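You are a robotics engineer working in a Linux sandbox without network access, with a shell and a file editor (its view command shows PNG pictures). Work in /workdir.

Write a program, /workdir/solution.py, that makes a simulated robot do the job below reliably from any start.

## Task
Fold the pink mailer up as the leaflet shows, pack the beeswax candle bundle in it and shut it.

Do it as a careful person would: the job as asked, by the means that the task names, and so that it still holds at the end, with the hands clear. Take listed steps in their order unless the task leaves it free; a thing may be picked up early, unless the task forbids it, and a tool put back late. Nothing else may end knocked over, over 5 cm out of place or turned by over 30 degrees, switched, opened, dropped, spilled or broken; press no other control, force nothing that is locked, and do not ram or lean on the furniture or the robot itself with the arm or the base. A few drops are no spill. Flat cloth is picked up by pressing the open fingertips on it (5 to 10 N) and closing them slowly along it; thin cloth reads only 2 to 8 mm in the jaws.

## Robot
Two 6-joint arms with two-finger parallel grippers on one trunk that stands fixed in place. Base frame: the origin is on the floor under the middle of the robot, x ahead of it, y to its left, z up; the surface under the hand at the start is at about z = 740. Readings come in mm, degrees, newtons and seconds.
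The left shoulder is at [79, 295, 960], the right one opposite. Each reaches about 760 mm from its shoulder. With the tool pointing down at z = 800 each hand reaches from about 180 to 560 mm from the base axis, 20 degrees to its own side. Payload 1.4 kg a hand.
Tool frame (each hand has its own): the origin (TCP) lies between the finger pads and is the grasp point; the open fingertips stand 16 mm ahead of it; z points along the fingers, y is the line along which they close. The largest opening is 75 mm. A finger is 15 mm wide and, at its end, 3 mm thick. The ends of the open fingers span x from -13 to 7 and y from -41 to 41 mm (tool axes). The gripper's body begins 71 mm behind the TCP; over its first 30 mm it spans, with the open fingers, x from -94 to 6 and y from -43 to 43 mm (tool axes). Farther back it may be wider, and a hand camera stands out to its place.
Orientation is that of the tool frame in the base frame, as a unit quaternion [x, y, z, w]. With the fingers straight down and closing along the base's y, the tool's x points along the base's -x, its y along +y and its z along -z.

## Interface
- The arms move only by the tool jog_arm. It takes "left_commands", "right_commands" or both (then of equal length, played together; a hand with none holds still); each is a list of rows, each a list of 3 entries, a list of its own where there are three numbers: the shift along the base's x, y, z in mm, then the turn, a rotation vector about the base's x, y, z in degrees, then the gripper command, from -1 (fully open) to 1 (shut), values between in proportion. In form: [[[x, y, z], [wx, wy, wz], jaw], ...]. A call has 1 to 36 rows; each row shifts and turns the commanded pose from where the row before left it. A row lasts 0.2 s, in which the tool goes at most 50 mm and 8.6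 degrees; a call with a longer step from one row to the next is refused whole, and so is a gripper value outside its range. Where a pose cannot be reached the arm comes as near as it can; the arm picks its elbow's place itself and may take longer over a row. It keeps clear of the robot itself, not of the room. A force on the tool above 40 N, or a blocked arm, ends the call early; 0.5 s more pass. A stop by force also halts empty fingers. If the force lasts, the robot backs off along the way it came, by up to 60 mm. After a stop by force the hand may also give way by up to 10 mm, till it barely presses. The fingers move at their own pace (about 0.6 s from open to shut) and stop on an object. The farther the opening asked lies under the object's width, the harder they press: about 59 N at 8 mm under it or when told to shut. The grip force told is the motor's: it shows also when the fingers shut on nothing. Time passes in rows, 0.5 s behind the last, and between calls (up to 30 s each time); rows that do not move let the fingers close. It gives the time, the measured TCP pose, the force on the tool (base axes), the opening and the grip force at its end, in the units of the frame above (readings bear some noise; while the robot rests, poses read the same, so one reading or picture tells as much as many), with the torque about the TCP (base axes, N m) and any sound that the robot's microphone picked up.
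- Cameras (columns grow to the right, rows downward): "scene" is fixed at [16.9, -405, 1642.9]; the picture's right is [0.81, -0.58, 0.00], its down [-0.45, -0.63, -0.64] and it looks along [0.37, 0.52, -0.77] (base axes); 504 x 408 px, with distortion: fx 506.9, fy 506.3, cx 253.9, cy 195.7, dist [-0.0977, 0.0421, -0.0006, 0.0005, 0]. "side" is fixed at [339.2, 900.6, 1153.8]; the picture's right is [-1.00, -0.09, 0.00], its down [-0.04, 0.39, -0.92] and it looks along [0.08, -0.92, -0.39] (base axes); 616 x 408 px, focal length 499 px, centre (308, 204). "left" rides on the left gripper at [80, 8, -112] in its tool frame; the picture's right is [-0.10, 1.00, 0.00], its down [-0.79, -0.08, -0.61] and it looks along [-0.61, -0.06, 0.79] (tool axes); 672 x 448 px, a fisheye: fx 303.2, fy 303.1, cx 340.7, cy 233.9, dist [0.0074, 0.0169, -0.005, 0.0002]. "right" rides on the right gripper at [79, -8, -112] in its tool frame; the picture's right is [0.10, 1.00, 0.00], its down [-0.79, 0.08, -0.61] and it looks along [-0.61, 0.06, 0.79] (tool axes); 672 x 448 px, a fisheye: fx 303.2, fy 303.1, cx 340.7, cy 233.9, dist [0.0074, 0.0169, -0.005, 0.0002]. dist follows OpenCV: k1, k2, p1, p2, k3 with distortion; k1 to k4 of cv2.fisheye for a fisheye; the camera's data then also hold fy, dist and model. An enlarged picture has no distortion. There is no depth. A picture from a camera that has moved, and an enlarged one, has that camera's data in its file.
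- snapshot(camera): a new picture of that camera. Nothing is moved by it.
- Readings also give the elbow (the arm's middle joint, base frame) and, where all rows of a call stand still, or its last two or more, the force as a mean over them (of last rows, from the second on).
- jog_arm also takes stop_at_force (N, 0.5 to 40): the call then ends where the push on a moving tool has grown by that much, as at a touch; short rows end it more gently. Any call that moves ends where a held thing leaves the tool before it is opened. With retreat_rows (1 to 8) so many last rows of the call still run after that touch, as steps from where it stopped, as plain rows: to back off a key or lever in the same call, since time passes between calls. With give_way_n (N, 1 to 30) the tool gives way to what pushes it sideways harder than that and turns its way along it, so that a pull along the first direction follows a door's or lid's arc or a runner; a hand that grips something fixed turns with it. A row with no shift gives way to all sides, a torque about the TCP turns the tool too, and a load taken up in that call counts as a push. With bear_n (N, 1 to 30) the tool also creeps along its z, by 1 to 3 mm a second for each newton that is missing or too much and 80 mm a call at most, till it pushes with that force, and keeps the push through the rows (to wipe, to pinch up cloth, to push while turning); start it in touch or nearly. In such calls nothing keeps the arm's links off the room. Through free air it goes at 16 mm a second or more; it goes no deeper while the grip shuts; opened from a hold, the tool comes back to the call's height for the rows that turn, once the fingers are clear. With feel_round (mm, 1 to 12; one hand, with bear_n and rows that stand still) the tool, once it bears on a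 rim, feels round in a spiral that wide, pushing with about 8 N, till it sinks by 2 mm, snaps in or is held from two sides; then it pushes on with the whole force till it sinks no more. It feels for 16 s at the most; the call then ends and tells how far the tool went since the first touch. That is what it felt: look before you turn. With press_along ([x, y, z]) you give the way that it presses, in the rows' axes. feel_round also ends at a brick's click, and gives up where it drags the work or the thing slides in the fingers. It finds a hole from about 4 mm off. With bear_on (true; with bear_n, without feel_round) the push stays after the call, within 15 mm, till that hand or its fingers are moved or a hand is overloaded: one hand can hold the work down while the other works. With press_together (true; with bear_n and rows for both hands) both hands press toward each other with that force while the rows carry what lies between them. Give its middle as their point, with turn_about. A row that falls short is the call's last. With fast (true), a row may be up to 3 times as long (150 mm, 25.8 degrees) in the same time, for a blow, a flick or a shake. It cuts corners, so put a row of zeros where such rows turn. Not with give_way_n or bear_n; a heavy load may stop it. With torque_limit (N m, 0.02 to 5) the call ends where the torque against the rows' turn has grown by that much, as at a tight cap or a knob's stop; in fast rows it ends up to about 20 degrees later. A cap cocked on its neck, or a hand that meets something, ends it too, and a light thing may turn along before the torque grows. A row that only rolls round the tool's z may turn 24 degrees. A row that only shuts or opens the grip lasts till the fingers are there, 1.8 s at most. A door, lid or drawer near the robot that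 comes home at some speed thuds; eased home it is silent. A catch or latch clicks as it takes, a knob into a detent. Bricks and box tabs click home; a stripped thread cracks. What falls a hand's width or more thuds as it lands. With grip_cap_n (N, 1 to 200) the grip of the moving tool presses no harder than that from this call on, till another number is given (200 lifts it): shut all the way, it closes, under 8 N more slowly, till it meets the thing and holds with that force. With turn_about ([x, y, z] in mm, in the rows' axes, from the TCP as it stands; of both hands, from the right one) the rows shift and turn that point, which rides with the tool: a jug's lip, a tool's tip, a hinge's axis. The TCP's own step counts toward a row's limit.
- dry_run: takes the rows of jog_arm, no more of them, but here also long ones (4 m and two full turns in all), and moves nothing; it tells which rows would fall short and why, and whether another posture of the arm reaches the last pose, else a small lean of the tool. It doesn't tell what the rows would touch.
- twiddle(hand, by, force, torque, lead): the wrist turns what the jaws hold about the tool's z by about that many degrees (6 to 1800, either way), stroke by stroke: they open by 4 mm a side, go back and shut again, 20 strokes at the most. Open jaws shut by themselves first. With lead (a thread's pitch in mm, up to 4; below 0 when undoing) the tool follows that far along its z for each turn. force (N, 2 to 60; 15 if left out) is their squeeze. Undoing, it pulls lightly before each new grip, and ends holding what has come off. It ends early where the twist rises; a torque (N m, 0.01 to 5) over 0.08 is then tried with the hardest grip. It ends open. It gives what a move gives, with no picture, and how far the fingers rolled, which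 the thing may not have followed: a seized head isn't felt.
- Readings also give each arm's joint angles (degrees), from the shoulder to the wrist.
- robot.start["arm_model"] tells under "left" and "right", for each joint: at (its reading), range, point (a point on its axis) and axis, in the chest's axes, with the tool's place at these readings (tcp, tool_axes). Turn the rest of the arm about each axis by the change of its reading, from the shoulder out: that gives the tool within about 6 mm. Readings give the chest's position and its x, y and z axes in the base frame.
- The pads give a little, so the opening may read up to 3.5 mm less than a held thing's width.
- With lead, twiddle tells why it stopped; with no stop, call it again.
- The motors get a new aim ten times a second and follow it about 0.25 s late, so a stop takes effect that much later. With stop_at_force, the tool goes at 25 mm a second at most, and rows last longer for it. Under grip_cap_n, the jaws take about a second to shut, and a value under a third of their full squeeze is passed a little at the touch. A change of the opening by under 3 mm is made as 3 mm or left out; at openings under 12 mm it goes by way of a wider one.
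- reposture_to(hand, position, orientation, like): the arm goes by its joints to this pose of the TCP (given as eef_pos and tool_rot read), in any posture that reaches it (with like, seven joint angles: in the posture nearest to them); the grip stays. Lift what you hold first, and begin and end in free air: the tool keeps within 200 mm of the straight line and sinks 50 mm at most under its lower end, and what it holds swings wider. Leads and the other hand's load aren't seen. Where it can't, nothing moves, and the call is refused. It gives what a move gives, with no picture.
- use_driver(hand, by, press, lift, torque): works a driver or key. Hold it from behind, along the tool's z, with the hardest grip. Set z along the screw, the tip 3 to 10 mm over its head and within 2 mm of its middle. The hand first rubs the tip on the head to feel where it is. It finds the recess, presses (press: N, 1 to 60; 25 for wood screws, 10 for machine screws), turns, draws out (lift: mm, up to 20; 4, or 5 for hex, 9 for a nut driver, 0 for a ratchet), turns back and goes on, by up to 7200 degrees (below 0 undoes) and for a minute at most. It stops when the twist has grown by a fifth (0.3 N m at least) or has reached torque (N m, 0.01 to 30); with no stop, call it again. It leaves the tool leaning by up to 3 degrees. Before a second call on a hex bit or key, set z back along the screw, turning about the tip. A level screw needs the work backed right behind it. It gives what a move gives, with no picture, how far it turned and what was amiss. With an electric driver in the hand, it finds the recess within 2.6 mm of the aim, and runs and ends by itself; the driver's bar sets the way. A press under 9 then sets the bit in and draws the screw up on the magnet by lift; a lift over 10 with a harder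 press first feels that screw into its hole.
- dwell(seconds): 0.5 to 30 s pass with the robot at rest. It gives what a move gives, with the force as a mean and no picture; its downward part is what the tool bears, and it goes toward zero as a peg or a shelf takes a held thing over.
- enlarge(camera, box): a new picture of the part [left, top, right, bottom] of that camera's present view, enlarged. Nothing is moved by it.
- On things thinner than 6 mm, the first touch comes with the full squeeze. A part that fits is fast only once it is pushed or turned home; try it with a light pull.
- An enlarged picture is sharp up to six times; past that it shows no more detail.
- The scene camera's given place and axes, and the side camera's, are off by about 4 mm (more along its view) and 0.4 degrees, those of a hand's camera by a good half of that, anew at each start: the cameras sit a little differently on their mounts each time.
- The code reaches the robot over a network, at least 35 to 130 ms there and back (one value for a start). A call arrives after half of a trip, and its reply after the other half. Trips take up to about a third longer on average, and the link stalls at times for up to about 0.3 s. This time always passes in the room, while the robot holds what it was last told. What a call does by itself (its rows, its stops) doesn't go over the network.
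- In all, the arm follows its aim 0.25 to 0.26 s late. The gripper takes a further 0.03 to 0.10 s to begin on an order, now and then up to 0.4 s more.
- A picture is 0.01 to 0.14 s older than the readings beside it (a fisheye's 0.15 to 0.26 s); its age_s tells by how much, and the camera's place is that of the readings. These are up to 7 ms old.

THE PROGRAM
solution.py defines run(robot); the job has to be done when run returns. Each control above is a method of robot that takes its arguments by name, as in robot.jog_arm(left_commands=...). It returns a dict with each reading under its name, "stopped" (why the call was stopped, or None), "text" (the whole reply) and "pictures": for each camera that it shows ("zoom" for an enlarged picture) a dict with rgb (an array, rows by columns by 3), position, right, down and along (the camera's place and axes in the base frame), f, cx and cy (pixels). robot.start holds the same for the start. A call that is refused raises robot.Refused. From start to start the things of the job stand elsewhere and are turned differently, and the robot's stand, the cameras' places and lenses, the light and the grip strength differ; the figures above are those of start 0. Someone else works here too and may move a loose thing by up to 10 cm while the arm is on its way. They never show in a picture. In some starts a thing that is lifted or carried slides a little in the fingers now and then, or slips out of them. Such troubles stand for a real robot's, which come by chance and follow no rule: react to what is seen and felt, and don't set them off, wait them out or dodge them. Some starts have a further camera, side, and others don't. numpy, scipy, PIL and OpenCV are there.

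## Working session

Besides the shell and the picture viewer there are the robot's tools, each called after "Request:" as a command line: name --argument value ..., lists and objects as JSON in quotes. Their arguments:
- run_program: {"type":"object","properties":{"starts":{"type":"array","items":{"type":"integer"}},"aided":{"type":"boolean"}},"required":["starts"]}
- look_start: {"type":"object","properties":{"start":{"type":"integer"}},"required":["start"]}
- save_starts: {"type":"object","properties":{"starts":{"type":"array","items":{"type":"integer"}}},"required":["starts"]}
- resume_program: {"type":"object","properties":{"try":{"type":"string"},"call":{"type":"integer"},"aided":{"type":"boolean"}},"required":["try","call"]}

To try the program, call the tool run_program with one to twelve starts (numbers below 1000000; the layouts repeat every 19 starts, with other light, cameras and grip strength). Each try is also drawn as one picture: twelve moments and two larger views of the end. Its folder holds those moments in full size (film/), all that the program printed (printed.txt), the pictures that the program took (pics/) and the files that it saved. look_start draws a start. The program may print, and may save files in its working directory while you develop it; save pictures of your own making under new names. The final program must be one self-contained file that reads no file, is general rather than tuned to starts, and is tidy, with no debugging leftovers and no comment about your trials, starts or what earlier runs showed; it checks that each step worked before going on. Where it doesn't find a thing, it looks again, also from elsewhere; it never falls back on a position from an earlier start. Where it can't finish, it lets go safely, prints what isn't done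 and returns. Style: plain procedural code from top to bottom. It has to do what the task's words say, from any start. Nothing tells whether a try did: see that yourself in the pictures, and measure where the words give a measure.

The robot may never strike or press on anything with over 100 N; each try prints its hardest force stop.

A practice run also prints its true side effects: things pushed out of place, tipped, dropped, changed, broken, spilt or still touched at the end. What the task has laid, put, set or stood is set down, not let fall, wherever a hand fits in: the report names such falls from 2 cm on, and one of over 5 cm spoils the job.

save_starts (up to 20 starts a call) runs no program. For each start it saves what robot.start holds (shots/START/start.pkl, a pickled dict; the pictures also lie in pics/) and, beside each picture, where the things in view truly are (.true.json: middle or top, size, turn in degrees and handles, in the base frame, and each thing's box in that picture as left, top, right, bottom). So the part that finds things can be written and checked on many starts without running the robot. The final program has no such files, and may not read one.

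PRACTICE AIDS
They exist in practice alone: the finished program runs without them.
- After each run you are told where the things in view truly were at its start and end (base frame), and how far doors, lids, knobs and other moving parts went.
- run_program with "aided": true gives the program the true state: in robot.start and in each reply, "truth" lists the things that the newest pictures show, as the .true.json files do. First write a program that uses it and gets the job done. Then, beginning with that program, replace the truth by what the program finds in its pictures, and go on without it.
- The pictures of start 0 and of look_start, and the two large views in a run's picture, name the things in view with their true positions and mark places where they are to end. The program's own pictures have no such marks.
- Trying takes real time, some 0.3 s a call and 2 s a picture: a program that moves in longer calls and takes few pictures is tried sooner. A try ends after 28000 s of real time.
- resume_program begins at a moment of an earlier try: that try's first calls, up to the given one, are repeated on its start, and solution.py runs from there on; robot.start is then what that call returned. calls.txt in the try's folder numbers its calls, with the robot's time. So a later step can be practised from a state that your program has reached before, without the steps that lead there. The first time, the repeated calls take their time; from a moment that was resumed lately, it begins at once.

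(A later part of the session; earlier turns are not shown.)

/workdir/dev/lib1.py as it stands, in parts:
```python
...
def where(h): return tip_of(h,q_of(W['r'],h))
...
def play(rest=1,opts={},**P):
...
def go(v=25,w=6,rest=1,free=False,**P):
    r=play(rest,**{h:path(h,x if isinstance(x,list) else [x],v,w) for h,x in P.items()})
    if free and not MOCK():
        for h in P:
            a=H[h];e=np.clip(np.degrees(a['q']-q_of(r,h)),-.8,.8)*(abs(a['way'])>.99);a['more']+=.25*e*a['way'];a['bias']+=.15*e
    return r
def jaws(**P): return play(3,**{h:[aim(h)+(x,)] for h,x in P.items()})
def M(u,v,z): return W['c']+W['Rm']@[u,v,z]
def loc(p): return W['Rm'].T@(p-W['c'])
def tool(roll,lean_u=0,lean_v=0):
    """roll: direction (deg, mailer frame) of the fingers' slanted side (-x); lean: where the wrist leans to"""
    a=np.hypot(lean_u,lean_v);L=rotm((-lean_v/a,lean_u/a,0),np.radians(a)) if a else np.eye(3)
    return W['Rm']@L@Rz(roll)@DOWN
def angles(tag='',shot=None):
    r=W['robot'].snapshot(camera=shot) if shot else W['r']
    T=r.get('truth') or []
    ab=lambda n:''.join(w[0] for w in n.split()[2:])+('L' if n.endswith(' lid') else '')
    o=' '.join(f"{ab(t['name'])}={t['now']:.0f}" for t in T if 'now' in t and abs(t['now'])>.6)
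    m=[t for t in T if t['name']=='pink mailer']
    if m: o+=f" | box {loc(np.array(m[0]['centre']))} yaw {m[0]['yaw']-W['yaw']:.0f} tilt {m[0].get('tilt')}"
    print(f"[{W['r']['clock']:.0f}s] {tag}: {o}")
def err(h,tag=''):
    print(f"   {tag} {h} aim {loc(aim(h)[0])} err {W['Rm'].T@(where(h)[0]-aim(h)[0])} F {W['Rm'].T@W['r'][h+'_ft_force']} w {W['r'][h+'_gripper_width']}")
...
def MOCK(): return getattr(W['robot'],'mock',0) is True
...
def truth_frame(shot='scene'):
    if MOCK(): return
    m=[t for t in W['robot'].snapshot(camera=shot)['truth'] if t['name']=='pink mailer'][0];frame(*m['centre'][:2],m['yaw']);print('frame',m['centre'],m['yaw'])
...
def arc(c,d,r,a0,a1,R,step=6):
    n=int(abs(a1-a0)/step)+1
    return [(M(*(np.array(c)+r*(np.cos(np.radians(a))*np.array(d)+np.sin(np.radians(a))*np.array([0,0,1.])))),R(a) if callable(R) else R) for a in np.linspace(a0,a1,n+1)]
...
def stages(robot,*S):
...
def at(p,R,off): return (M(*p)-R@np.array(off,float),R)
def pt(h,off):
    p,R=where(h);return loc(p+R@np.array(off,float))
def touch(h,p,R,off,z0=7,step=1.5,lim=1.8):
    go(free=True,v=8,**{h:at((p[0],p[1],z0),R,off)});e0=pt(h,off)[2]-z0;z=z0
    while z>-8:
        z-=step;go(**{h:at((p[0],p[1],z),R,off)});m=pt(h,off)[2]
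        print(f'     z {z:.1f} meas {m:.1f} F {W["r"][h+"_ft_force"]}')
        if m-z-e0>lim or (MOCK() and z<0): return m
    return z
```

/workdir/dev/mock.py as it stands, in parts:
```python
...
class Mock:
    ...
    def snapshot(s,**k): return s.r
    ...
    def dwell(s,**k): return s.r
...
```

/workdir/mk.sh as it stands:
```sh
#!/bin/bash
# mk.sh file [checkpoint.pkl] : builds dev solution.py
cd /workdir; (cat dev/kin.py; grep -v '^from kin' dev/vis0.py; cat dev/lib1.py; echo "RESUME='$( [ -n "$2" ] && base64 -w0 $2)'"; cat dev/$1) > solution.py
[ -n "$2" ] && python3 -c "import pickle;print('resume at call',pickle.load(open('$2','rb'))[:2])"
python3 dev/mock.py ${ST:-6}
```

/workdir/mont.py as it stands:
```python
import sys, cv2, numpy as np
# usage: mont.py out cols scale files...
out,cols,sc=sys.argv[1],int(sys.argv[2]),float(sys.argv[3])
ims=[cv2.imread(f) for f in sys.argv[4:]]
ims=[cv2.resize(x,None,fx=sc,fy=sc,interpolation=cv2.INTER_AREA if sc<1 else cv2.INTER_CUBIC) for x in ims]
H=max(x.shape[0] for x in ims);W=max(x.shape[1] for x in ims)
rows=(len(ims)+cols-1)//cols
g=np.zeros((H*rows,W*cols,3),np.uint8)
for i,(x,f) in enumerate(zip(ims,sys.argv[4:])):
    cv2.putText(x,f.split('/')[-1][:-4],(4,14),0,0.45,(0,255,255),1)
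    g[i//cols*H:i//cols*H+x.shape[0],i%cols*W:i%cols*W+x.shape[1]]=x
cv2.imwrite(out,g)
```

Request:
run_program --starts '[6]' --aided true

```text
start 6: the program ran to its end; ended at 82 s after 51 calls; force stops 0; side effects: mailer is still touched; mailer left inner is still touched; picture: runs/015_start6/film.png
truly, at the start (base frame, mm): pink mailer middle [323.0, 268.0, 741.0], turned -90.0 degrees; beeswax candle bundle middle [485.0, -208.0, 757.0], turned -54.0 degrees; pink mailer inside top [327.0, 268.0, 743.0], turned -90.0 degrees; pink mailer front wall middle [244.0, 267.0, 741.0], turned to 0.0 degrees (shut 90.0, open 0.0); pink mailer left front ear middle [244.0, 383.0, 741.0], turned to -0.0 degrees (shut 90.0, open 0.0); pink mailer left outer wall middle [322.0, 389.0, 741.0], turned to -0.0 degrees (shut 90.0, open 0.0); pink mailer back wall middle [403.0, 268.0, 741.0], turned to -0.0 degrees (shut 90.0, open 0.0); pink mailer right front ear middle [246.0, 151.0, 741.0], turned to -0.0 degrees (shut 90.0, open 0.0); pink mailer left wall top middle [322.0, 418.0, 741.0], turned to 0.0 degrees (shut 90.0, open 0.0); pink mailer right outer wall middle [324.0, 146.0, 741.0], turned to -0.0 degrees (shut 90.0, open 0.0); pink mailer left back ear middle [400.0, 384.0, 741.0], turned to 0.0 degrees (shut 90.0, open 0.0); pink mailer left inner wall middle [322.0, 446.0, 741.0], turned to 0.0 degrees (shut 90.0, open 0.0); pink mailer right wall top middle [324.0, 117.0, 741.0], turned to 0.0 degrees (shut 90.0, open 0.0); pink mailer right back ear middle [402.0, 152.0, 741.0], turned to 0.0 degrees (shut 90.0, open 0.0); pink mailer right inner wall middle [324.0, 89.0, 741.0], turned to 0.0 degrees (shut 90.0, open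 0.0); pink mailer lid middle [481.0, 269.0, 741.0], turned to -0.0 degrees (shut 90.0, open 0.0)
truly, at the end (base frame, mm): pink mailer middle [341.0, 40.0, 741.0], turned -84.0 degrees; beeswax candle bundle middle [485.0, -208.0, 757.0], turned -54.0 degrees; pink mailer inside top [345.0, 40.0, 743.0], turned -84.0 degrees; pink mailer left inner wall middle [322.0, 216.0, 757.0], turned to 5.8 degrees (shut 90.0, open 0.0); pink mailer left wall top middle [325.0, 189.0, 748.0], turned to 6.5 degrees (shut 90.0, open 0.0); pink mailer right outer wall middle [353.0, -81.0, 742.0], turned to 0.0 degrees (shut 90.0, open 0.0); pink mailer left outer wall middle [328.0, 161.0, 745.0], turned to 6.8 degrees (shut 90.0, open 0.0); pink mailer right back ear middle [431.0, -67.0, 742.0], turned to 0.0 degrees (shut 90.0, open 0.0); pink mailer right wall top middle [356.0, -110.0, 742.0], turned to 0.0 degrees (shut 90.0, open 0.0); pink mailer back wall middle [420.0, 48.0, 741.0], turned to 0.0 degrees (shut 90.0, open 0.0); pink mailer left front ear middle [251.0, 147.0, 742.0], turned to -0.0 degrees (shut 90.0, open 0.0); pink mailer left back ear middle [406.0, 163.0, 742.0], turned to 0.3 degrees (shut 90.0, open 0.0); pink mailer right inner wall middle [359.0, -138.0, 742.0], turned to 0.0 degrees (shut 90.0, open 0.0); pink mailer right front ear middle [275.0, -83.0, 742.0], turned to 0.0 degrees (shut 90.0, open 0.0); pink mailer front wall middle [262.0, 32.0, 742.0], turned to 0.2 degrees (shut 90.0, open 0.0); pink mailer right lid wing middle [509.0, -46.0, 742.0], turned to 0.0 degrees (shut 90.0, open 0.0)
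truly, parts that move: pink mailer front wall turns from 90 (shut) to 0 (open) degrees: 0 at the start, 0 to 0.3 on the way, 0.2 at the end; pink mailer left front ear turns from 90 (shut) to 0 (open) degrees: -0 at the start, -0 to -0 on the way, -0 at the end; pink mailer left outer wall turns from 90 (shut) to 0 (open) degrees: -0 at the start, -0 to 6.8 on the way, 6.8 at the end; pink mailer back wall turns from 90 (shut) to 0 (open) degrees: -0 at the start, -0 to -0 on the way, 0 at the end; pink mailer right front ear turns from 90 (shut) to 0 (open) degrees: -0 at the start, -0 to -0 on the way, 0 at the end; pink mailer left wall top turns from 90 (shut) to 0 (open) degrees: 0 at the start, 0 to 6.5 on the way, 6.5 at the end; pink mailer right outer wall turns from 90 (shut) to 0 (open) degrees: -0 at the start, -0 to -0 on the way, 0 at the end; pink mailer left back ear turns from 90 (shut) to 0 (open) degrees: 0 at the start, 0 to 0.3 on the way, 0.3 at the end
cal left 4 [ 0.5 -0.3  1.1 -0.6  1.2 -1.6 -3.9  0.2  1.3 -0.2  0.1  0.   2.4 -0.4 -0.2] res 0.62
frame [340.0, 40.0, 742.0] -84.0
cal right 4 [ 0.5 -0.5  1.  -2.3  2.   2.9 -0.4 -1.2  1.1  0.   0.1  0.1 -6.7  1.4 -0.6] res 0.69
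== pre done, call 24
    right aim [70. 30. -7.] err [0.7 0.2 9.2] F [ 0.9 -1.2  9. ] w 0.0
== hold done, call 27
frame [340.0, 40.0, 741.0] -84.0
     z 5.5 meas 5.2 F [0.4, 0.5, 2.3]
     z 4.0 meas 3.7 F [1.1, 0.5, 2.3]
     z 2.5 meas 1.3 F [-1.2, 1.0, 1.5]
     z 1.0 meas -0.8 F [0.0, 0.2, 1.8]
     z -0.5 meas -1.6 F [-0.7, 2.0, 4.4]
     z -2.0 meas -1.6 F [-1.6, 2.0, 6.3]
     z -3.5 meas -1.6 F [-0.8, 2.0, 7.6]
     z -5.0 meas -1.6 F [-2.0, 1.1, 8.8]
[-207.3   -4.3   -0.8]    left aim [-169.3    0.     5.2] err [-1.2 -4.4  1.7] F [-1.1 -2.3 -0.2] w 74.9
[-202.5   -4.5   -1.4]    left aim [-163.3    0.     5.2] err [-2.5 -4.6  1.1] F [-2.6 -3.9  2.9] w 74.9
[-202.4   -5.4   -1.7]    left aim [-157.3    0.     5.2] err [-8.2 -5.3 -0. ] F [-3.9 -3.   4.2] w 74.9
[-202.1   -4.6   -1.6]    left aim [-151.3    0.     5.2] err [-13.8  -4.4  -0.8] F [-6.  -4.   5.4] w 74.9
[76s] :  | box [0.1 1.  1. ] yaw 0 tilt 0
[-202.1   -4.3   -0.7]    left aim [-151.3    0.     9.2] err [-13.8  -4.1  -4. ] F [-4.2  0.1 -3.2] w 74.9
[77s] :  | box [0.1 1.  1. ] yaw 0 tilt 0
[-201.4   -4.3    5.2]    left aim [-150.3    0.    14.2] err [-14.   -4.1  -3.3] F [-3.7  0.7 -3.3] w 74.9
[78s] : lwt=1 low=2 | box [0.1 1.  1. ] yaw 0 tilt 0
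[-200.7   -4.3   13.5]    left aim [-147.3    0.    22.2] err [-16.3  -4.1  -3.2] F [-4.2 -0.1 -3.1] w 74.9
[80s] : liw=3 lwt=3 low=5 | box [0.1 1.  1. ] yaw 0 tilt 0
[-198.5   -4.5   22.7]    left aim [-141.3    0.    32.2] err [-20.   -4.4  -4.5] F [-4.6  0.4 -1.7] w 74.9
[82s] : liw=6 lwt=6 low=7 | box [0.1 1.  1. ] yaw 0 tilt 0
== side done, call 51
```

```bash
cd /workdir
cat > dev/e5.py <<'EOF'
def pre(): pass
def hold(): pass
def side(): pass
def fing(R,d): return np.array([0,37.5,0])*np.sign((W['Rm'].T@R[:,1])@d)
def side2():
    R=tool(90,-12,0);o=fing(R,[-1,0,0])
    for u,z in((-165,42),(-145,58),(-120,68),(-95,70),(-70,62)): go(left=at((u,0,z),R,o),v=5);print(pt('left',o),end='');angles(shot='left')
    go(left=at((-170,0,100),R,o),v=10);angles('rel',shot='left')
    W['r']=W['robot'].dwell(seconds=5);angles('5s')
    go(left=at((-170,-60,140),R,o))
def front():
    R=tool(0,0,-10);o=fing(R,[0,-1,0])
    go(left=[at((-50,-114,110),R,o),at((-50,-114,30),R,o)])
    go(left=at((-50,-114,5),R,o),v=8,free=True)
    go(left=at((-50,-114,-2),R,o),v=3);print(pt('left',o))
    go(left=at((-50,-90,-2),R,o),v=3);print(pt('left',o))
    go(left=[at((-50,-88,12),R,o),at((-50,-84,24),R,o)],v=3);print(pt('left',o));angles()
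    b=40
    for a in(60,90,110,130,150):
        go(left=[(p-R@o,R) for p,_ in arc((-50,-54,1),(0,-1,0),40,b,a,R)],v=6);print(pt('left',o),W['r']['left_ft_force'],end='');angles(str(a),shot='left');b=15
        go(left=[(p-R@o,R) for p,_ in arc((-50,-54,1),(0,-1,0),40,a,b,R)],v=12);angles('released',shot='left')
    W['r']=W['robot'].dwell(seconds=20);angles('20s',shot='left')
def run(robot): stages(robot,pre,hold,side,side2,front)
EOF
./mk.sh e5.py runs/015_start6/ck_side.pkl
```

```text
resume at call (51, 'side')
mock ok 150
```

Request:
resume_program --try "015_start6" --call 51 --aided true

```text
start 6: the program ran to its end; ended at 179 s after 41 calls; force stops 0; side effects: mailer is still touched; picture: runs/016_start6/film.png
truly, at the start (base frame, mm): pink mailer middle [323.0, 268.0, 741.0], turned -90.0 degrees; beeswax candle bundle middle [485.0, -208.0, 757.0], turned -54.0 degrees; pink mailer inside top [327.0, 268.0, 743.0], turned -90.0 degrees; pink mailer front wall middle [244.0, 267.0, 741.0], turned to 0.0 degrees (shut 90.0, open 0.0); pink mailer left front ear middle [244.0, 383.0, 741.0], turned to -0.0 degrees (shut 90.0, open 0.0); pink mailer left outer wall middle [322.0, 389.0, 741.0], turned to -0.0 degrees (shut 90.0, open 0.0); pink mailer back wall middle [403.0, 268.0, 741.0], turned to -0.0 degrees (shut 90.0, open 0.0); pink mailer right front ear middle [246.0, 151.0, 741.0], turned to -0.0 degrees (shut 90.0, open 0.0); pink mailer left wall top middle [322.0, 418.0, 741.0], turned to 0.0 degrees (shut 90.0, open 0.0); pink mailer right outer wall middle [324.0, 146.0, 741.0], turned to -0.0 degrees (shut 90.0, open 0.0); pink mailer left back ear middle [400.0, 384.0, 741.0], turned to 0.0 degrees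 (shut 90.0, open 0.0); pink mailer left inner wall middle [322.0, 446.0, 741.0], turned to 0.0 degrees (shut 90.0, open 0.0); pink mailer right wall top middle [324.0, 117.0, 741.0], turned to 0.0 degrees (shut 90.0, open 0.0); pink mailer right back ear middle [402.0, 152.0, 741.0], turned to 0.0 degrees (shut 90.0, open 0.0); pink mailer right inner wall middle [324.0, 89.0, 741.0], turned to 0.0 degrees (shut 90.0, open 0.0); pink mailer lid middle [481.0, 269.0, 741.0], turned to -0.0 degrees (shut 90.0, open 0.0)
truly, at the end (base frame, mm): pink mailer middle [345.0, 43.0, 741.0], turned -86.0 degrees; beeswax candle bundle middle [485.0, -208.0, 757.0], turned -54.0 degrees; pink mailer inside top [349.0, 43.0, 743.0], turned -86.0 degrees; pink mailer right outer wall middle [354.0, -78.0, 742.0], turned to 0.0 degrees (shut 90.0, open 0.0); pink mailer front wall middle [266.0, 37.0, 742.0], turned to 0.4 degrees (shut 90.0, open 0.0); pink mailer right back ear middle [432.0, -67.0, 742.0], turned to 0.0 degrees (shut 90.0, open 0.0); pink mailer left front ear middle [259.0, 153.0, 742.0], turned to -0.0 degrees (shut 90.0, open 0.0); pink mailer right wall top middle [356.0, -107.0, 742.0], turned to 0.0 degrees (shut 90.0, open 0.0); pink mailer back wall middle [425.0, 49.0, 741.0], turned to 0.0 degrees (shut 90.0, open 0.0); pink mailer left outer wall middle [336.0, 164.0, 742.0], turned to 0.0 degrees (shut 90.0, open 0.0); pink mailer right inner wall middle [358.0, -135.0, 742.0], turned to 0.0 degrees (shut 90.0, open 0.0); pink mailer right front ear middle [276.0, -78.0, 742.0], turned to 0.0 degrees (shut 90.0, open 0.0); pink mailer left wall top middle [334.0, 193.0, 743.0], turned to 15.7 degrees (shut 90.0, open 0.0); pink mailer right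 lid wing middle [511.0, -48.0, 742.0], turned to 0.0 degrees (shut 90.0, open 0.0); pink mailer left inner wall middle [332.0, 220.0, 750.0], turned to -1.4 degrees (shut 90.0, open 0.0); pink mailer lid middle [502.0, 55.0, 742.0], turned to -0.0 degrees (shut 90.0, open 0.0)
truly, parts that move: pink mailer front wall turns from 90 (shut) to 0 (open) degrees: 0 at the start, 0 to 0.4 on the way, 0.4 at the end; pink mailer left front ear turns from 90 (shut) to 0 (open) degrees: -0 at the start, -0 to -0 on the way, -0 at the end; pink mailer left outer wall turns from 90 (shut) to 0 (open) degrees: -0 at the start, -0 to 10.6 on the way, 0 at the end; pink mailer back wall turns from 90 (shut) to 0 (open) degrees: -0 at the start, -0 to -0 on the way, 0 at the end; pink mailer right front ear turns from 90 (shut) to 0 (open) degrees: -0 at the start, -0 to -0 on the way, 0 at the end; pink mailer left wall top turns from 90 (shut) to 0 (open) degrees: 0 at the start, 0 to 15.8 on the way, 15.7 at the end; pink mailer right outer wall turns from 90 (shut) to 0 (open) degrees: -0 at the start, -0 to -0 on the way, 0 at the end; pink mailer left back ear turns from 90 (shut) to 0 (open) degrees: 0 at the start, 0 to 0.3 on the way, 0.3 at the end
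[-189.3   -4.5   41.9][84s] : liw=14 lwt=14 low=11 | box [0.1 1.  1. ] yaw 0 tilt 0
[-152.7   -3.9   57.8][86s] : lwt=16 liw=-2 | box [0.1 1.  1. ] yaw 0 tilt 0
[-124.3    1.1   66.3][88s] : lwt=16 liw=-2 | box [0.1 1.  1. ] yaw 0 tilt 0
[-97.1   1.4  68.3][90s] : lwt=16 liw=-2 | box [0.1 1.  1. ] yaw 0 tilt 0
[-71.3   0.6  61.1][92s] : lwt=16 | box [0.1 1.  1. ] yaw 0 tilt 0
[95s] rel: liw=-2 lwt=16 | box [0.1 1.  1. ] yaw 0 tilt 0
[101s] 5s: liw=-2 lwt=16 | box [0.1 1.  1. ] yaw 0 tilt 0
== side2 done, call 65
[ -48.7 -114.8    0.7]
[ -51.6 -106.1    0.3]
[-47.5 -88.6  23.3]
[116s] : lwt=16 liw=-1 | box [-1.5  5.2  1. ] yaw -2 tilt 0
[-47.5 -78.4  35. ] [-0.8, -0.5, -3.0][118s] 60: lwt=16 liw=-1 | box [-1.5  5.2  1. ] yaw -2 tilt 0
[120s] released: lwt=16 liw=-1 | box [-1.5  5.2  1. ] yaw -2 tilt 0
[-49.2 -55.2  42. ] [-4.4, 2.6, -0.2][124s] 90: lwt=16 liw=-1 | box [-1.5  5.2  1. ] yaw -2 tilt 0
[128s] released: lwt=16 liw=-1 | box [-1.5  5.2  1. ] yaw -2 tilt 0
[-49.7 -40.9  39. ] [-2.9, 2.8, 1.3][132s] 110: lwt=16 liw=-1 | box [-2.5  5.3  1. ] yaw -2 tilt 0
[137s] released: lwt=16 liw=-1 | box [-2.5  5.3  1. ] yaw -2 tilt 0
[-48.  -27.8  31.2] [-3.1, 2.7, 1.7][142s] 130: lwt=16 liw=-1 | box [-2.5  5.3  1. ] yaw -2 tilt 0
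[147s] released: lwt=16 liw=-1 | box [-2.5  5.3  1. ] yaw -2 tilt 0
[-48.4 -18.1  21.2] [-3.1, 2.2, 1.7][153s] 150: lwt=16 liw=-1 | box [-2.5  5.3  1. ] yaw -2 tilt 0
[158s] released: lwt=16 liw=-1 | box [-2.5  5.3  1. ] yaw -2 tilt 0
[179s] 20s: lwt=16 liw=-1 | box [-2.5  5.3  1. ] yaw -2 tilt 0
== front done, call 92
```

```bash
cd /workdir; cat >> dev/lib1.py <<'EOF'
def fing(R,d): return np.array([0,37.5,0])*np.sign((W['Rm'].T@R[:,1])@d)
def tr(name,shot=None):
    if MOCK(): return 30
    for cam in ([shot] if shot else [])+[None,'left','right','scene','side']:
        r=W['robot'].snapshot(camera=cam) if cam else W['r']
        for t in r.get('truth') or []:
            if t['name']=='pink mailer '+name: return t['now']
EOF
cat > dev/e5.py <<'EOF'
def pre(): pass
def hold(): pass
def lift():
    truth_frame();jaws(left=-1)
    R=tool(0,0,-7);o=fing(R,[0,-1,0]);u=-45
    go(left=[at((u,-114,80),R,o),at((u,-114,30),R,o)])
    z=touch('left',(u,-114),R,o)
    go(left=at((u,-92,z-1),R,o),v=3);print(pt('left',o),W['r']['left_ft_force']);angles(shot='left')
    for a in(10,20,30,40,50,60):
        c,s=np.cos(np.radians(a)),np.sin(np.radians(a))
        go(left=at((u,-54-(51.4-12)*c,z+(51.4+1)*s),R,o),v=3);print(pt('left',o),W['r']['left_ft_force'],end='');angles(str(a))
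def over():
    R=tool(0,0,-7);o=fing(R,[0,-1,0]);u=-45
    go(left=at((u,-115,45),R,o),v=5);angles('rel')
    W['r']=W['robot'].dwell(seconds=5);angles('5s')
    go(left=at((u,-115,3),R,o),v=8);angles('low')
    b=5
    for a in(60,90,110,130,150):
        go(left=[(p-R@o,R) for p,_ in arc((u,-54,1),(0,-1,0),38,b,a,R)],v=6);print(pt('left',o),W['r']['left_ft_force'],end='');angles(str(a));b=10
        go(left=[(p-R@o,R) for p,_ in arc((u,-54,1),(0,-1,0),38,a,b,R)],v=12);angles('released')
    W['r']=W['robot'].dwell(seconds=20);angles('20s')
def run(robot): stages(robot,pre,hold,lift,over)
EOF
./mk.sh e5.py runs/015_start6/ck_hold.pkl
```

```text
resume at call (27, 'hold')
mock ok 128
```

Request:
resume_program --try "015_start6" --call 27 --aided true

```text
start 6: the program ran to its end; ended at 156 s after 31 calls; force stops 0; side effects: mailer is still touched; picture: runs/017_start6/film.png
truly, at the start (base frame, mm): pink mailer middle [323.0, 268.0, 741.0], turned -90.0 degrees; beeswax candle bundle middle [485.0, -208.0, 757.0], turned -54.0 degrees; pink mailer inside top [327.0, 268.0, 743.0], turned -90.0 degrees; pink mailer front wall middle [244.0, 267.0, 741.0], turned to 0.0 degrees (shut 90.0, open 0.0); pink mailer left front ear middle [244.0, 383.0, 741.0], turned to -0.0 degrees (shut 90.0, open 0.0); pink mailer left outer wall middle [322.0, 389.0, 741.0], turned to -0.0 degrees (shut 90.0, open 0.0); pink mailer back wall middle [403.0, 268.0, 741.0], turned to -0.0 degrees (shut 90.0, open 0.0); pink mailer right front ear middle [246.0, 151.0, 741.0], turned to -0.0 degrees (shut 90.0, open 0.0); pink mailer left wall top middle [322.0, 418.0, 741.0], turned to 0.0 degrees (shut 90.0, open 0.0); pink mailer right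 outer wall middle [324.0, 146.0, 741.0], turned to -0.0 degrees (shut 90.0, open 0.0); pink mailer left back ear middle [400.0, 384.0, 741.0], turned to 0.0 degrees (shut 90.0, open 0.0); pink mailer left inner wall middle [322.0, 446.0, 741.0], turned to 0.0 degrees (shut 90.0, open 0.0); pink mailer right wall top middle [324.0, 117.0, 741.0], turned to 0.0 degrees (shut 90.0, open 0.0); pink mailer right back ear middle [402.0, 152.0, 741.0], turned to 0.0 degrees (shut 90.0, open 0.0); pink mailer right inner wall middle [324.0, 89.0, 741.0], turned to 0.0 degrees (shut 90.0, open 0.0); pink mailer lid middle [481.0, 269.0, 741.0], turned to -0.0 degrees (shut 90.0, open 0.0)
truly, at the end (base frame, mm): pink mailer middle [348.0, 44.0, 741.0], turned -87.0 degrees; beeswax candle bundle middle [485.0, -208.0, 757.0], turned -54.0 degrees; pink mailer inside top [352.0, 44.0, 743.0], turned -87.0 degrees; pink mailer front wall middle [268.0, 40.0, 742.0], turned to 0.6 degrees (shut 90.0, open 0.0); pink mailer right outer wall middle [354.0, -77.0, 742.0], turned to 0.0 degrees (shut 90.0, open 0.0); pink mailer right back ear middle [432.0, -67.0, 742.0], turned to 0.0 degrees (shut 90.0, open 0.0); pink mailer right wall top middle [356.0, -106.0, 742.0], turned to 0.0 degrees (shut 90.0, open 0.0); pink mailer left front ear middle [263.0, 156.0, 742.0], turned to -0.0 degrees (shut 90.0, open 0.0); pink mailer back wall middle [427.0, 48.0, 741.0], turned to 0.0 degrees (shut 90.0, open 0.0); pink mailer right inner wall middle [357.0, -134.0, 742.0], turned to 0.0 degrees (shut 90.0, open 0.0); pink mailer left outer wall middle [341.0, 166.0, 742.0], turned to -0.0 degrees (shut 90.0, open 0.0); pink mailer right front ear middle [276.0, -76.0, 742.0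], turned to 0.0 degrees (shut 90.0, open 0.0); pink mailer left wall top middle [340.0, 194.0, 742.0], turned to 0.0 degrees (shut 90.0, open 0.0); pink mailer right lid wing middle [512.0, -50.0, 742.0], turned to 0.0 degrees (shut 90.0, open 0.0); pink mailer lid middle [505.0, 53.0, 742.0], turned to -0.0 degrees (shut 90.0, open 0.0); pink mailer left inner wall middle [338.0, 223.0, 742.0], turned to 0.0 degrees (shut 90.0, open 0.0)
truly, parts that move: pink mailer front wall turns from 90 (shut) to 0 (open) degrees: 0 at the start, 0 to 0.6 on the way, 0.6 at the end; pink mailer left front ear turns from 90 (shut) to 0 (open) degrees: -0 at the start, -0 to -0 on the way, -0 at the end; pink mailer left outer wall turns from 90 (shut) to 0 (open) degrees: -0 at the start, -0 to -0 on the way, -0 at the end; pink mailer back wall turns from 90 (shut) to 0 (open) degrees: -0 at the start, -0 to -0 on the way, 0 at the end; pink mailer right front ear turns from 90 (shut) to 0 (open) degrees: -0 at the start, -0 to -0 on the way, 0 at the end; pink mailer left wall top turns from 90 (shut) to 0 (open) degrees: 0 at the start, 0 to 0 on the way, 0 at the end; pink mailer right outer wall turns from 90 (shut) to 0 (open) degrees: -0 at the start, -0 to -0 on the way, 0 at the end; pink mailer left back ear turns from 90 (shut) to 0 (open) degrees: 0 at the start, 0 to 0.3 on the way, 0.3 at the end
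frame [340.0, 40.0, 741.0] -84.0
     z 5.5 meas 5.9 F [0.2, -0.2, 2.5]
     z 4.0 meas 3.6 F [0.0, -0.6, 2.9]
     z 2.5 meas 2.2 F [0.4, 0.1, 2.7]
     z 1.0 meas 0.7 F [0.5, -0.2, 2.2]
     z -0.5 meas 0.5 F [-0.6, -0.3, 3.2]
[-51.4 -98.5   0.3] [-4.6, 3.4, 1.9]
[71s] :  | box [-2.3  7.3  1. ] yaw -3 tilt 0
[-45.6 -95.    9. ] [-0.8, -0.1, -2.8][73s] 10:  | box [-2.3  7.3  1. ] yaw -3 tilt 0
[-45.  -92.5  17.9] [-1.3, 0.2, -3.3][74s] 20:  | box [-2.3  7.3  1. ] yaw -3 tilt 0
[-45.2 -90.4  25.8] [0.9, 0.2, -2.7][76s] 30:  | box [-2.3  7.3  1. ] yaw -3 tilt 0
[-45.  -85.4  33.5] [-0.5, 0.0, -3.9][77s] 40:  | box [-2.3  7.3  1. ] yaw -3 tilt 0
[-45.5 -79.6  41. ] [-2.0, -0.2, -2.2][78s] 50:  | box [-2.3  7.3  1. ] yaw -3 tilt 0
[-43.6 -73.9  46.2] [-1.4, 0.2, -3.5][80s] 60:  | box [-3.2  7.4  1. ] yaw -3 tilt 0
== lift done, call 44
[82s] rel:  | box [-3.2  7.4  1. ] yaw -3 tilt 0
[88s] 5s:  | box [-3.2  7.4  1. ] yaw -3 tilt 0
[90s] low:  | box [-3.2  7.4  1. ] yaw -3 tilt 0
[-45.4 -73.1  33.6] [-1.5, -0.7, -3.6][94s] 60:  | box [-3.2  7.4  1. ] yaw -3 tilt 0
[97s] released:  | box [-3.2  7.4  1. ] yaw -3 tilt 0
[-44.  -54.2  39.3] [-4.0, 2.7, 0.5][100s] 90:  | box [-3.2  7.4  1. ] yaw -3 tilt 0
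[104s] released:  | box [-3.2  7.4  1. ] yaw -3 tilt 0
[-46.  -41.8  37.7] [-4.4, 2.3, 0.2][109s] 110:  | box [-3.2  7.4  1. ] yaw -3 tilt 0
[113s] released:  | box [-3.2  7.4  1. ] yaw -3 tilt 0
[-43.9 -29.2  31.3] [-4.5, 2.9, 0.9][118s] 130:  | box [-3.2  7.4  1. ] yaw -3 tilt 0
[124s] released:  | box [-3.2  7.4  1. ] yaw -3 tilt 0
[-44.1 -20.9  21.1] [-4.6, 2.0, 0.8][130s] 150:  | box [-3.2  7.4  1. ] yaw -3 tilt 0
[135s] released:  | box [-3.1  8.4  1. ] yaw -3 tilt 0
[156s] 20s:  | box [-3.1  8.4  1. ] yaw -3 tilt 0
== over done, call 58
```

```bash
cd /workdir; python3 - <<'EOF'
s=open('/workdir/dev/e5.py').read()
s=s.replace("def hold(): pass","""def hold():
    Rr=tool(110,25,15)
    go(right=[(M(35,40,60),Rr)])
    go(right=(M(35,40,10),Rr),v=8,free=True)
    go(right=(M(35,40,-11),Rr),v=3);err('right')""").replace("u=-45","u=-40").replace("R=tool(0,0,-7)","R=tool(0,-3,-7)")
open('/workdir/dev/e5.py','w').write(s)
EOF
./mk.sh e5.py runs/015_start6/ck_pre.pkl
```

```text
resume at call (24, 'pre')
mock ok 129
```

Request:
resume_program --try "015_start6" --call 24 --aided true

```text
start 6: the program ran to its end; ended at 157 s after 34 calls; force stops 0; side effects: mailer is still touched; picture: runs/018_start6/film.png
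truly, at the start (base frame, mm): pink mailer middle [323.0, 268.0, 741.0], turned -90.0 degrees; beeswax candle bundle middle [485.0, -208.0, 757.0], turned -54.0 degrees; pink mailer inside top [327.0, 268.0, 743.0], turned -90.0 degrees; pink mailer front wall middle [244.0, 267.0, 741.0], turned to 0.0 degrees (shut 90.0, open 0.0); pink mailer left front ear middle [244.0, 383.0, 741.0], turned to -0.0 degrees (shut 90.0, open 0.0); pink mailer left outer wall middle [322.0, 389.0, 741.0], turned to -0.0 degrees (shut 90.0, open 0.0); pink mailer back wall middle [403.0, 268.0, 741.0], turned to -0.0 degrees (shut 90.0, open 0.0); pink mailer right front ear middle [246.0, 151.0, 741.0], turned to -0.0 degrees (shut 90.0, open 0.0); pink mailer left wall top middle [322.0, 418.0, 741.0], turned to 0.0 degrees (shut 90.0, open 0.0); pink mailer right outer wall middle [324.0, 146.0, 741.0], turned to -0.0 degrees (shut 90.0, open 0.0); pink mailer left back ear middle [400.0, 384.0, 741.0], turned to 0.0 degrees (shut 90.0, open 0.0); pink mailer left inner wall middle [322.0, 446.0, 741.0], turned to 0.0 degrees (shut 90.0, open 0.0); pink mailer right wall top middle [324.0, 117.0, 741.0], turned to 0.0 degrees (shut 90.0, open 0.0); pink mailer right back ear middle [402.0, 152.0, 741.0], turned to 0.0 degrees (shut 90.0, open 0.0); pink mailer right inner wall middle [324.0, 89.0, 741.0], turned to 0.0 degrees (shut 90.0, open 0.0); pink mailer lid middle [481.0, 269.0, 741.0], turned to -0.0 degrees (shut 90.0, open 0.0)
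truly, at the end (base frame, mm): pink mailer middle [339.0, 45.0, 741.0], turned -85.0 degrees; beeswax candle bundle middle [485.0, -208.0, 757.0], turned -54.0 degrees; pink mailer inside top [343.0, 46.0, 743.0], turned -85.0 degrees; pink mailer front wall middle [260.0, 38.0, 742.0], turned to 0.8 degrees (shut 90.0, open 0.0); pink mailer back wall middle [419.0, 53.0, 741.0], turned to 0.0 degrees (shut 90.0, open 0.0); pink mailer right back ear middle [427.0, -63.0, 742.0], turned to 0.0 degrees (shut 90.0, open 0.0); pink mailer left front ear middle [251.0, 154.0, 742.0], turned to -0.0 degrees (shut 90.0, open 0.0); pink mailer right outer wall middle [350.0, -76.0, 742.0], turned to 0.1 degrees (shut 90.0, open 0.0); pink mailer left outer wall middle [329.0, 167.0, 742.0], turned to 0.0 degrees (shut 90.0, open 0.0); pink mailer right wall top middle [353.0, -104.0, 742.0], turned to 0.0 degrees (shut 90.0, open 0.0); pink mailer lid middle [496.0, 59.0, 742.0], turned to -0.0 degrees (shut 90.0, open 0.0); pink mailer right lid wing middle [506.0, -43.0, 742.0], turned to 0.0 degrees (shut 90.0, open 0.0); pink mailer left wall top middle [326.0, 195.0, 742.0], turned to 0.0 degrees (shut 90.0, open 0.0); pink mailer right inner wall middle [355.0, -132.0, 742.0], turned to 0.0 degrees (shut 90.0, open 0.0); pink mailer right front ear middle [272.0, -77.0, 742.0], turned to 0.0 degrees (shut 90.0, open 0.0); pink mailer left inner wall middle [324.0, 223.0, 742.0], turned to 0.0 degrees (shut 90.0, open 0.0)
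truly, parts that move: pink mailer front wall turns from 90 (shut) to 0 (open) degrees: 0 at the start, 0 to 1.4 on the way, 0.8 at the end; pink mailer left front ear turns from 90 (shut) to 0 (open) degrees: -0 at the start, -0 to -0 on the way, -0 at the end; pink mailer left outer wall turns from 90 (shut) to 0 (open) degrees: -0 at the start, -0 to 0.1 on the way, 0 at the end; pink mailer back wall turns from 90 (shut) to 0 (open) degrees: -0 at the start, -0 to 1.8 on the way, 0 at the end; pink mailer right front ear turns from 90 (shut) to 0 (open) degrees: -0 at the start, -0 to -0 on the way, 0 at the end; pink mailer left wall top turns from 90 (shut) to 0 (open) degrees: 0 at the start, 0 to 0 on the way, 0 at the end; pink mailer right outer wall turns from 90 (shut) to 0 (open) degrees: -0 at the start, -0 to 0.2 on the way, 0.1 at the end; pink mailer left back ear turns from 90 (shut) to 0 (open) degrees: 0 at the start, 0 to 0.3 on the way, 0.3 at the end
    right aim [ 35.  40. -11.] err [-2.  -0.3 13.5] F [2.  0.7 6.7] w 0.0
== hold done, call 27
frame [340.0, 42.0, 742.0] -84.0
     z 5.5 meas 5.0 F [0.0, 0.7, 2.1]
     z 4.0 meas 3.4 F [0.2, -1.1, 3.5]
     z 2.5 meas 1.6 F [1.0, 0.0, 2.5]
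     z 1.0 meas 0.6 F [0.5, -0.5, 3.9]
     z -0.5 meas 0.6 F [0.5, 0.1, 7.2]
[ -41.8 -106.7    0.5] [-5.5, 0.8, 2.0]
[72s] :  | box [-1.   0.1  2. ] yaw 0 tilt 0
[ -43.  -105.8    6.6] [-0.5, -0.6, -4.1][73s] 10: fw=1 bw=2 | box [-2.   0.2  3. ] yaw -1 tilt 2
[-36.  -95.5  18.7] [-0.5, -0.3, -3.4][75s] 20: fw=1 | box [-2.   0.2  2. ] yaw -1 tilt 0
[-37.7 -94.4  25.2] [-1.2, -0.4, -3.2][76s] 30: fw=1 | box [-2.   0.2  2. ] yaw -1 tilt 0
[-37.2 -89.   33.4] [-1.0, -0.3, -2.7][78s] 40: fw=1 | box [-2.   0.2  1. ] yaw -1 tilt 0
[-37.8 -83.5  40.1] [-1.0, -0.1, -2.7][79s] 50: fw=1 | box [-2.   0.2  1. ] yaw -1 tilt 0
[-38.6 -75.6  45.2] [-0.9, -0.4, -3.0][80s] 60: fw=1 | box [-2.   0.2  1. ] yaw -1 tilt 0
== lift done, call 44
[83s] rel: fw=1 | box [-2.   0.2  1. ] yaw -1 tilt 0
[89s] 5s: fw=1 | box [-2.   0.2  1. ] yaw -1 tilt 0
[91s] low: fw=1 | box [-2.   0.2  1. ] yaw -1 tilt 0
[-39.3 -74.6  33.8] [0.2, -0.3, -3.6][94s] 60: fw=1 | box [-2.   0.2  2. ] yaw -1 tilt 0
[97s] released: fw=1 | box [-3.   0.3  1. ] yaw -1 tilt 0
[-39.4 -54.   39. ] [-4.0, 3.4, 0.4][101s] 90: fw=1 | box [-3.   0.3  1. ] yaw -1 tilt 0
[105s] released: fw=1 | box [-3.   0.3  1. ] yaw -1 tilt 0
[-39.7 -40.6  38. ] [-3.0, 3.1, 0.2][109s] 110: fw=1 | box [-3.   0.3  1. ] yaw -1 tilt 0
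[114s] released: fw=1 | box [-3.   0.3  1. ] yaw -1 tilt 0
[-38.7 -29.7  30.6] [-3.8, 2.8, 1.1][119s] 130: fw=1 | box [-3.   0.3  1. ] yaw -1 tilt 0
[124s] released: fw=1 | box [-3.   0.3  1. ] yaw -1 tilt 0
[-40.3 -22.8  23.6] [-8.2, 5.8, 4.1][130s] 150: fw=1 | box [-3.   0.3  1. ] yaw -1 tilt 0
[136s] released: fw=1 | box [-3.1 -0.7  1. ] yaw -1 tilt 0
[157s] 20s: fw=1 | box [-3.1 -0.7  1. ] yaw -1 tilt 0
== over done, call 58
```

```bash
cd /workdir; cat > dev/e6.py <<'EOF'
def pre(): pass
def jw(w): return 1-w/37.5
def pinch(psi,w,z,u=-25,vp=-36):
    R=tool(0,0,psi);o=fing(R,[0,1,0])*w/75
    return at((u,vp,z),R,o)+(jw(w),)
def fingers(h):
    p,R=where(h);w=W['r'][h+'_gripper_width']/2
    return f"{loc(p-R[:,1]*w)} {loc(p+R[:,1]*w)} w {2*w} gf {W['r'][h+'_finger_force']} F {W['Rm'].T@W['r'][h+'_ft_force']}"
def lift():
    jaws(left=-1)
    go(left=[pinch(-3,75,80)[:2],pinch(-3,75,30)[:2]])
    go(left=pinch(-3,75,10)[:2],v=8,free=True)
    go(left=pinch(-3,75,-4)[:2],v=3);print(fingers('left'))
    play(2,left=[pinch(-3,w,-4) for w in(71,67,63)]);print(fingers('left'));angles(shot='left')
    for p0,w in((0,63),(5,62),(10,61),(15,60),(20,59),(25,57),(30,55)):
        play(1,left=[pinch(p0+k,w,-6) for k in(-3,-1.5,0)]);print(fingers('left'),end='');angles(str(p0))
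    play(3,left=[pinch(30,75,-6)]);angles('rel')
    W['r']=W['robot'].dwell(seconds=5);angles('5s')
def run(robot): stages(robot,pre,lift)
EOF
./mk.sh e6.py runs/015_start6/ck_pre.pkl
```

```text
resume at call (24, 'pre')
mock ok 72
```

Request:
resume_program --try "015_start6" --call 24 --aided true

```text
start 6: the program ran to its end; ended at 78 s after 15 calls; force stops 0; side effects: mailer is still touched; picture: runs/019_start6/film.png
truly, at the start (base frame, mm): pink mailer middle [323.0, 268.0, 741.0], turned -90.0 degrees; beeswax candle bundle middle [485.0, -208.0, 757.0], turned -54.0 degrees; pink mailer inside top [327.0, 268.0, 743.0], turned -90.0 degrees; pink mailer front wall middle [244.0, 267.0, 741.0], turned to 0.0 degrees (shut 90.0, open 0.0); pink mailer left front ear middle [244.0, 383.0, 741.0], turned to -0.0 degrees (shut 90.0, open 0.0); pink mailer left outer wall middle [322.0, 389.0, 741.0], turned to -0.0 degrees (shut 90.0, open 0.0); pink mailer back wall middle [403.0, 268.0, 741.0], turned to -0.0 degrees (shut 90.0, open 0.0); pink mailer right front ear middle [246.0, 151.0, 741.0], turned to -0.0 degrees (shut 90.0, open 0.0); pink mailer left wall top middle [322.0, 418.0, 741.0], turned to 0.0 degrees (shut 90.0, open 0.0); pink mailer right outer wall middle [324.0, 146.0, 741.0], turned to -0.0 degrees (shut 90.0, open 0.0); pink mailer left back ear middle [400.0, 384.0, 741.0], turned to 0.0 degrees (shut 90.0, open 0.0); pink mailer left inner wall middle [322.0, 446.0, 741.0], turned to 0.0 degrees (shut 90.0, open 0.0); pink mailer right wall top middle [324.0, 117.0, 741.0], turned to 0.0 degrees (shut 90.0, open 0.0); pink mailer right back ear middle [402.0, 152.0, 741.0], turned to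 0.0 degrees (shut 90.0, open 0.0); pink mailer right inner wall middle [324.0, 89.0, 741.0], turned to 0.0 degrees (shut 90.0, open 0.0); pink mailer lid middle [481.0, 269.0, 741.0], turned to -0.0 degrees (shut 90.0, open 0.0)
truly, at the end (base frame, mm): pink mailer middle [352.0, 41.0, 741.0], turned -84.0 degrees; beeswax candle bundle middle [485.0, -208.0, 757.0], turned -54.0 degrees; pink mailer inside top [356.0, 41.0, 743.0], turned -84.0 degrees; pink mailer front wall middle [273.0, 33.0, 742.0], turned to 0.2 degrees (shut 90.0, open 0.0); pink mailer left front ear middle [263.0, 149.0, 742.0], turned to 0.0 degrees (shut 90.0, open 0.0); pink mailer left outer wall middle [340.0, 162.0, 742.0], turned to 0.1 degrees (shut 90.0, open 0.0); pink mailer right front ear middle [286.0, -82.0, 742.0], turned to 0.1 degrees (shut 90.0, open 0.0); pink mailer right outer wall middle [364.0, -80.0, 742.0], turned to 0.1 degrees (shut 90.0, open 0.0); pink mailer left wall top middle [337.0, 191.0, 742.0], turned to 0.0 degrees (shut 90.0, open 0.0); pink mailer right wall top middle [367.0, -109.0, 742.0], turned to 0.0 degrees (shut 90.0, open 0.0); pink mailer right back ear middle [441.0, -67.0, 742.0], turned to 0.0 degrees (shut 90.0, open 0.0); pink mailer back wall middle [431.0, 49.0, 742.0], turned to 0.0 degrees (shut 90.0, open 0.0); pink mailer right inner wall middle [370.0, -137.0, 742.0], turned to 0.0 degrees (shut 90.0, open 0.0); pink mailer left inner wall middle [335.0, 219.0, 742.0], turned to 0.0 degrees (shut 90.0, open 0.0); pink mailer left back ear middle [419.0, 164.0, 742.0], turned to 0.3 degrees (shut 90.0, open 0.0); pink mailer right lid wing middle [520.0, -46.0, 742.0], turned to 0.0 degrees (shut 90.0, open 0.0)
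truly, parts that move: pink mailer front wall turns from 90 (shut) to 0 (open) degrees: 0 at the start, 0 to 0.5 on the way, 0.2 at the end; pink mailer left front ear turns from 90 (shut) to 0 (open) degrees: -0 at the start, -0 to -0 on the way, 0 at the end; pink mailer left outer wall turns from 90 (shut) to 0 (open) degrees: -0 at the start, -0 to 0.1 on the way, 0.1 at the end; pink mailer back wall turns from 90 (shut) to 0 (open) degrees: -0 at the start, -0 to -0 on the way, 0 at the end; pink mailer right front ear turns from 90 (shut) to 0 (open) degrees: -0 at the start, -0 to 0.1 on the way, 0.1 at the end; pink mailer left wall top turns from 90 (shut) to 0 (open) degrees: 0 at the start, 0 to 0 on the way, 0 at the end; pink mailer right outer wall turns from 90 (shut) to 0 (open) degrees: -0 at the start, -0 to 0.1 on the way, 0.1 at the end; pink mailer left back ear turns from 90 (shut) to 0 (open) degrees: 0 at the start, 0 to 0.3 on the way, 0.3 at the end
[ -24.4 -110.2    0.1] [-23.7 -35.4   4.4] w 74.9 gf 0.1 F [ 0.  -0.6  9.9]
[ -25.8 -105.1    0.3] [-25.7 -41.7   2.4] w 63.4 gf 0.1 F [-3.2 -5.   4.9]
[61s] :  | box [0.1 1.  1. ] yaw 0 tilt 0
[ -24.7 -101.9    1.8] [-24.6 -38.5   1.7] w 63.4 gf 0.0 F [-3.1 -4.6  6.2][63s] 0:  | box [0.6 6.  1. ] yaw 0 tilt 0
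[ -24.6 -102.3    2.2] [-24.6 -38.9   1.7] w 63.4 gf 0.0 F [-3.1 -4.   5.2][64s] 5:  | box [0.6 6.  1. ] yaw 0 tilt 0
[ -24.6 -100.3    2.4] [-24.5 -40.1   1.7] w 60.2 gf 0.0 F [-2.  -4.4  6.1][66s] 10:  | box [0.7 7.  1. ] yaw 0 tilt 0
[ -24.6 -100.2    2.4] [-24.5 -40.    1.7] w 60.2 gf 0.1 F [-3.6 -4.8  7.2][67s] 15:  | box [0.7 7.  1. ] yaw 0 tilt 0
[ -24.3 -100.1    2.7] [-24.2 -39.9   2. ] w 60.2 gf 0.0 F [-2.4 -3.6  6.2][68s] 20:  | box [0.8 8.  1. ] yaw 0 tilt 0
[-24.6 -99.2   2.6] [-24.5 -41.9   1.6] w 57.4 gf 0.0 F [-2.8 -4.   7.2][70s] 25:  | box [0.9 9.  1. ] yaw 0 tilt 0
[-24.1 -97.3   3.2] [-23.9 -43.1   2.3] w 54.2 gf 0.3 F [-2.7 -2.5  6.2][71s] 30:  | box [0.9 9.  2. ] yaw 0 tilt 0
[73s] rel:  | box [ 0.3 12.   1. ] yaw 0 tilt 0
[78s] 5s:  | box [ 0.3 12.   1. ] yaw 0 tilt 0
== lift done, call 39
```

```bash
cd /workdir; ls runs/019_start6/film; tail -12 runs/019_start6/calls.txt | cut -c1-200; python3 mont.py m.png 2 1 $(ls runs/019_start6/film/* | tail -6 | head -4)
```

```text
00_48s.png
01_48s.png
02_56s.png
03_56s.png
04_63s.png
05_63s.png
06_68s.png
07_68s.png
08_78s.png
09_78s.png
10_78s.png
11_78s.png
28 59.4 s jog_arm
29 61.0 s jog_arm
30 61.1 s snapshot
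31 62.6 s jog_arm
32 64.0 s jog_arm
33 65.5 s jog_arm
34 66.9 s jog_arm
35 68.3 s jog_arm
36 69.7 s jog_arm
37 71.2 s jog_arm
38 72.6 s jog_arm
39 78.2 s dwell
```

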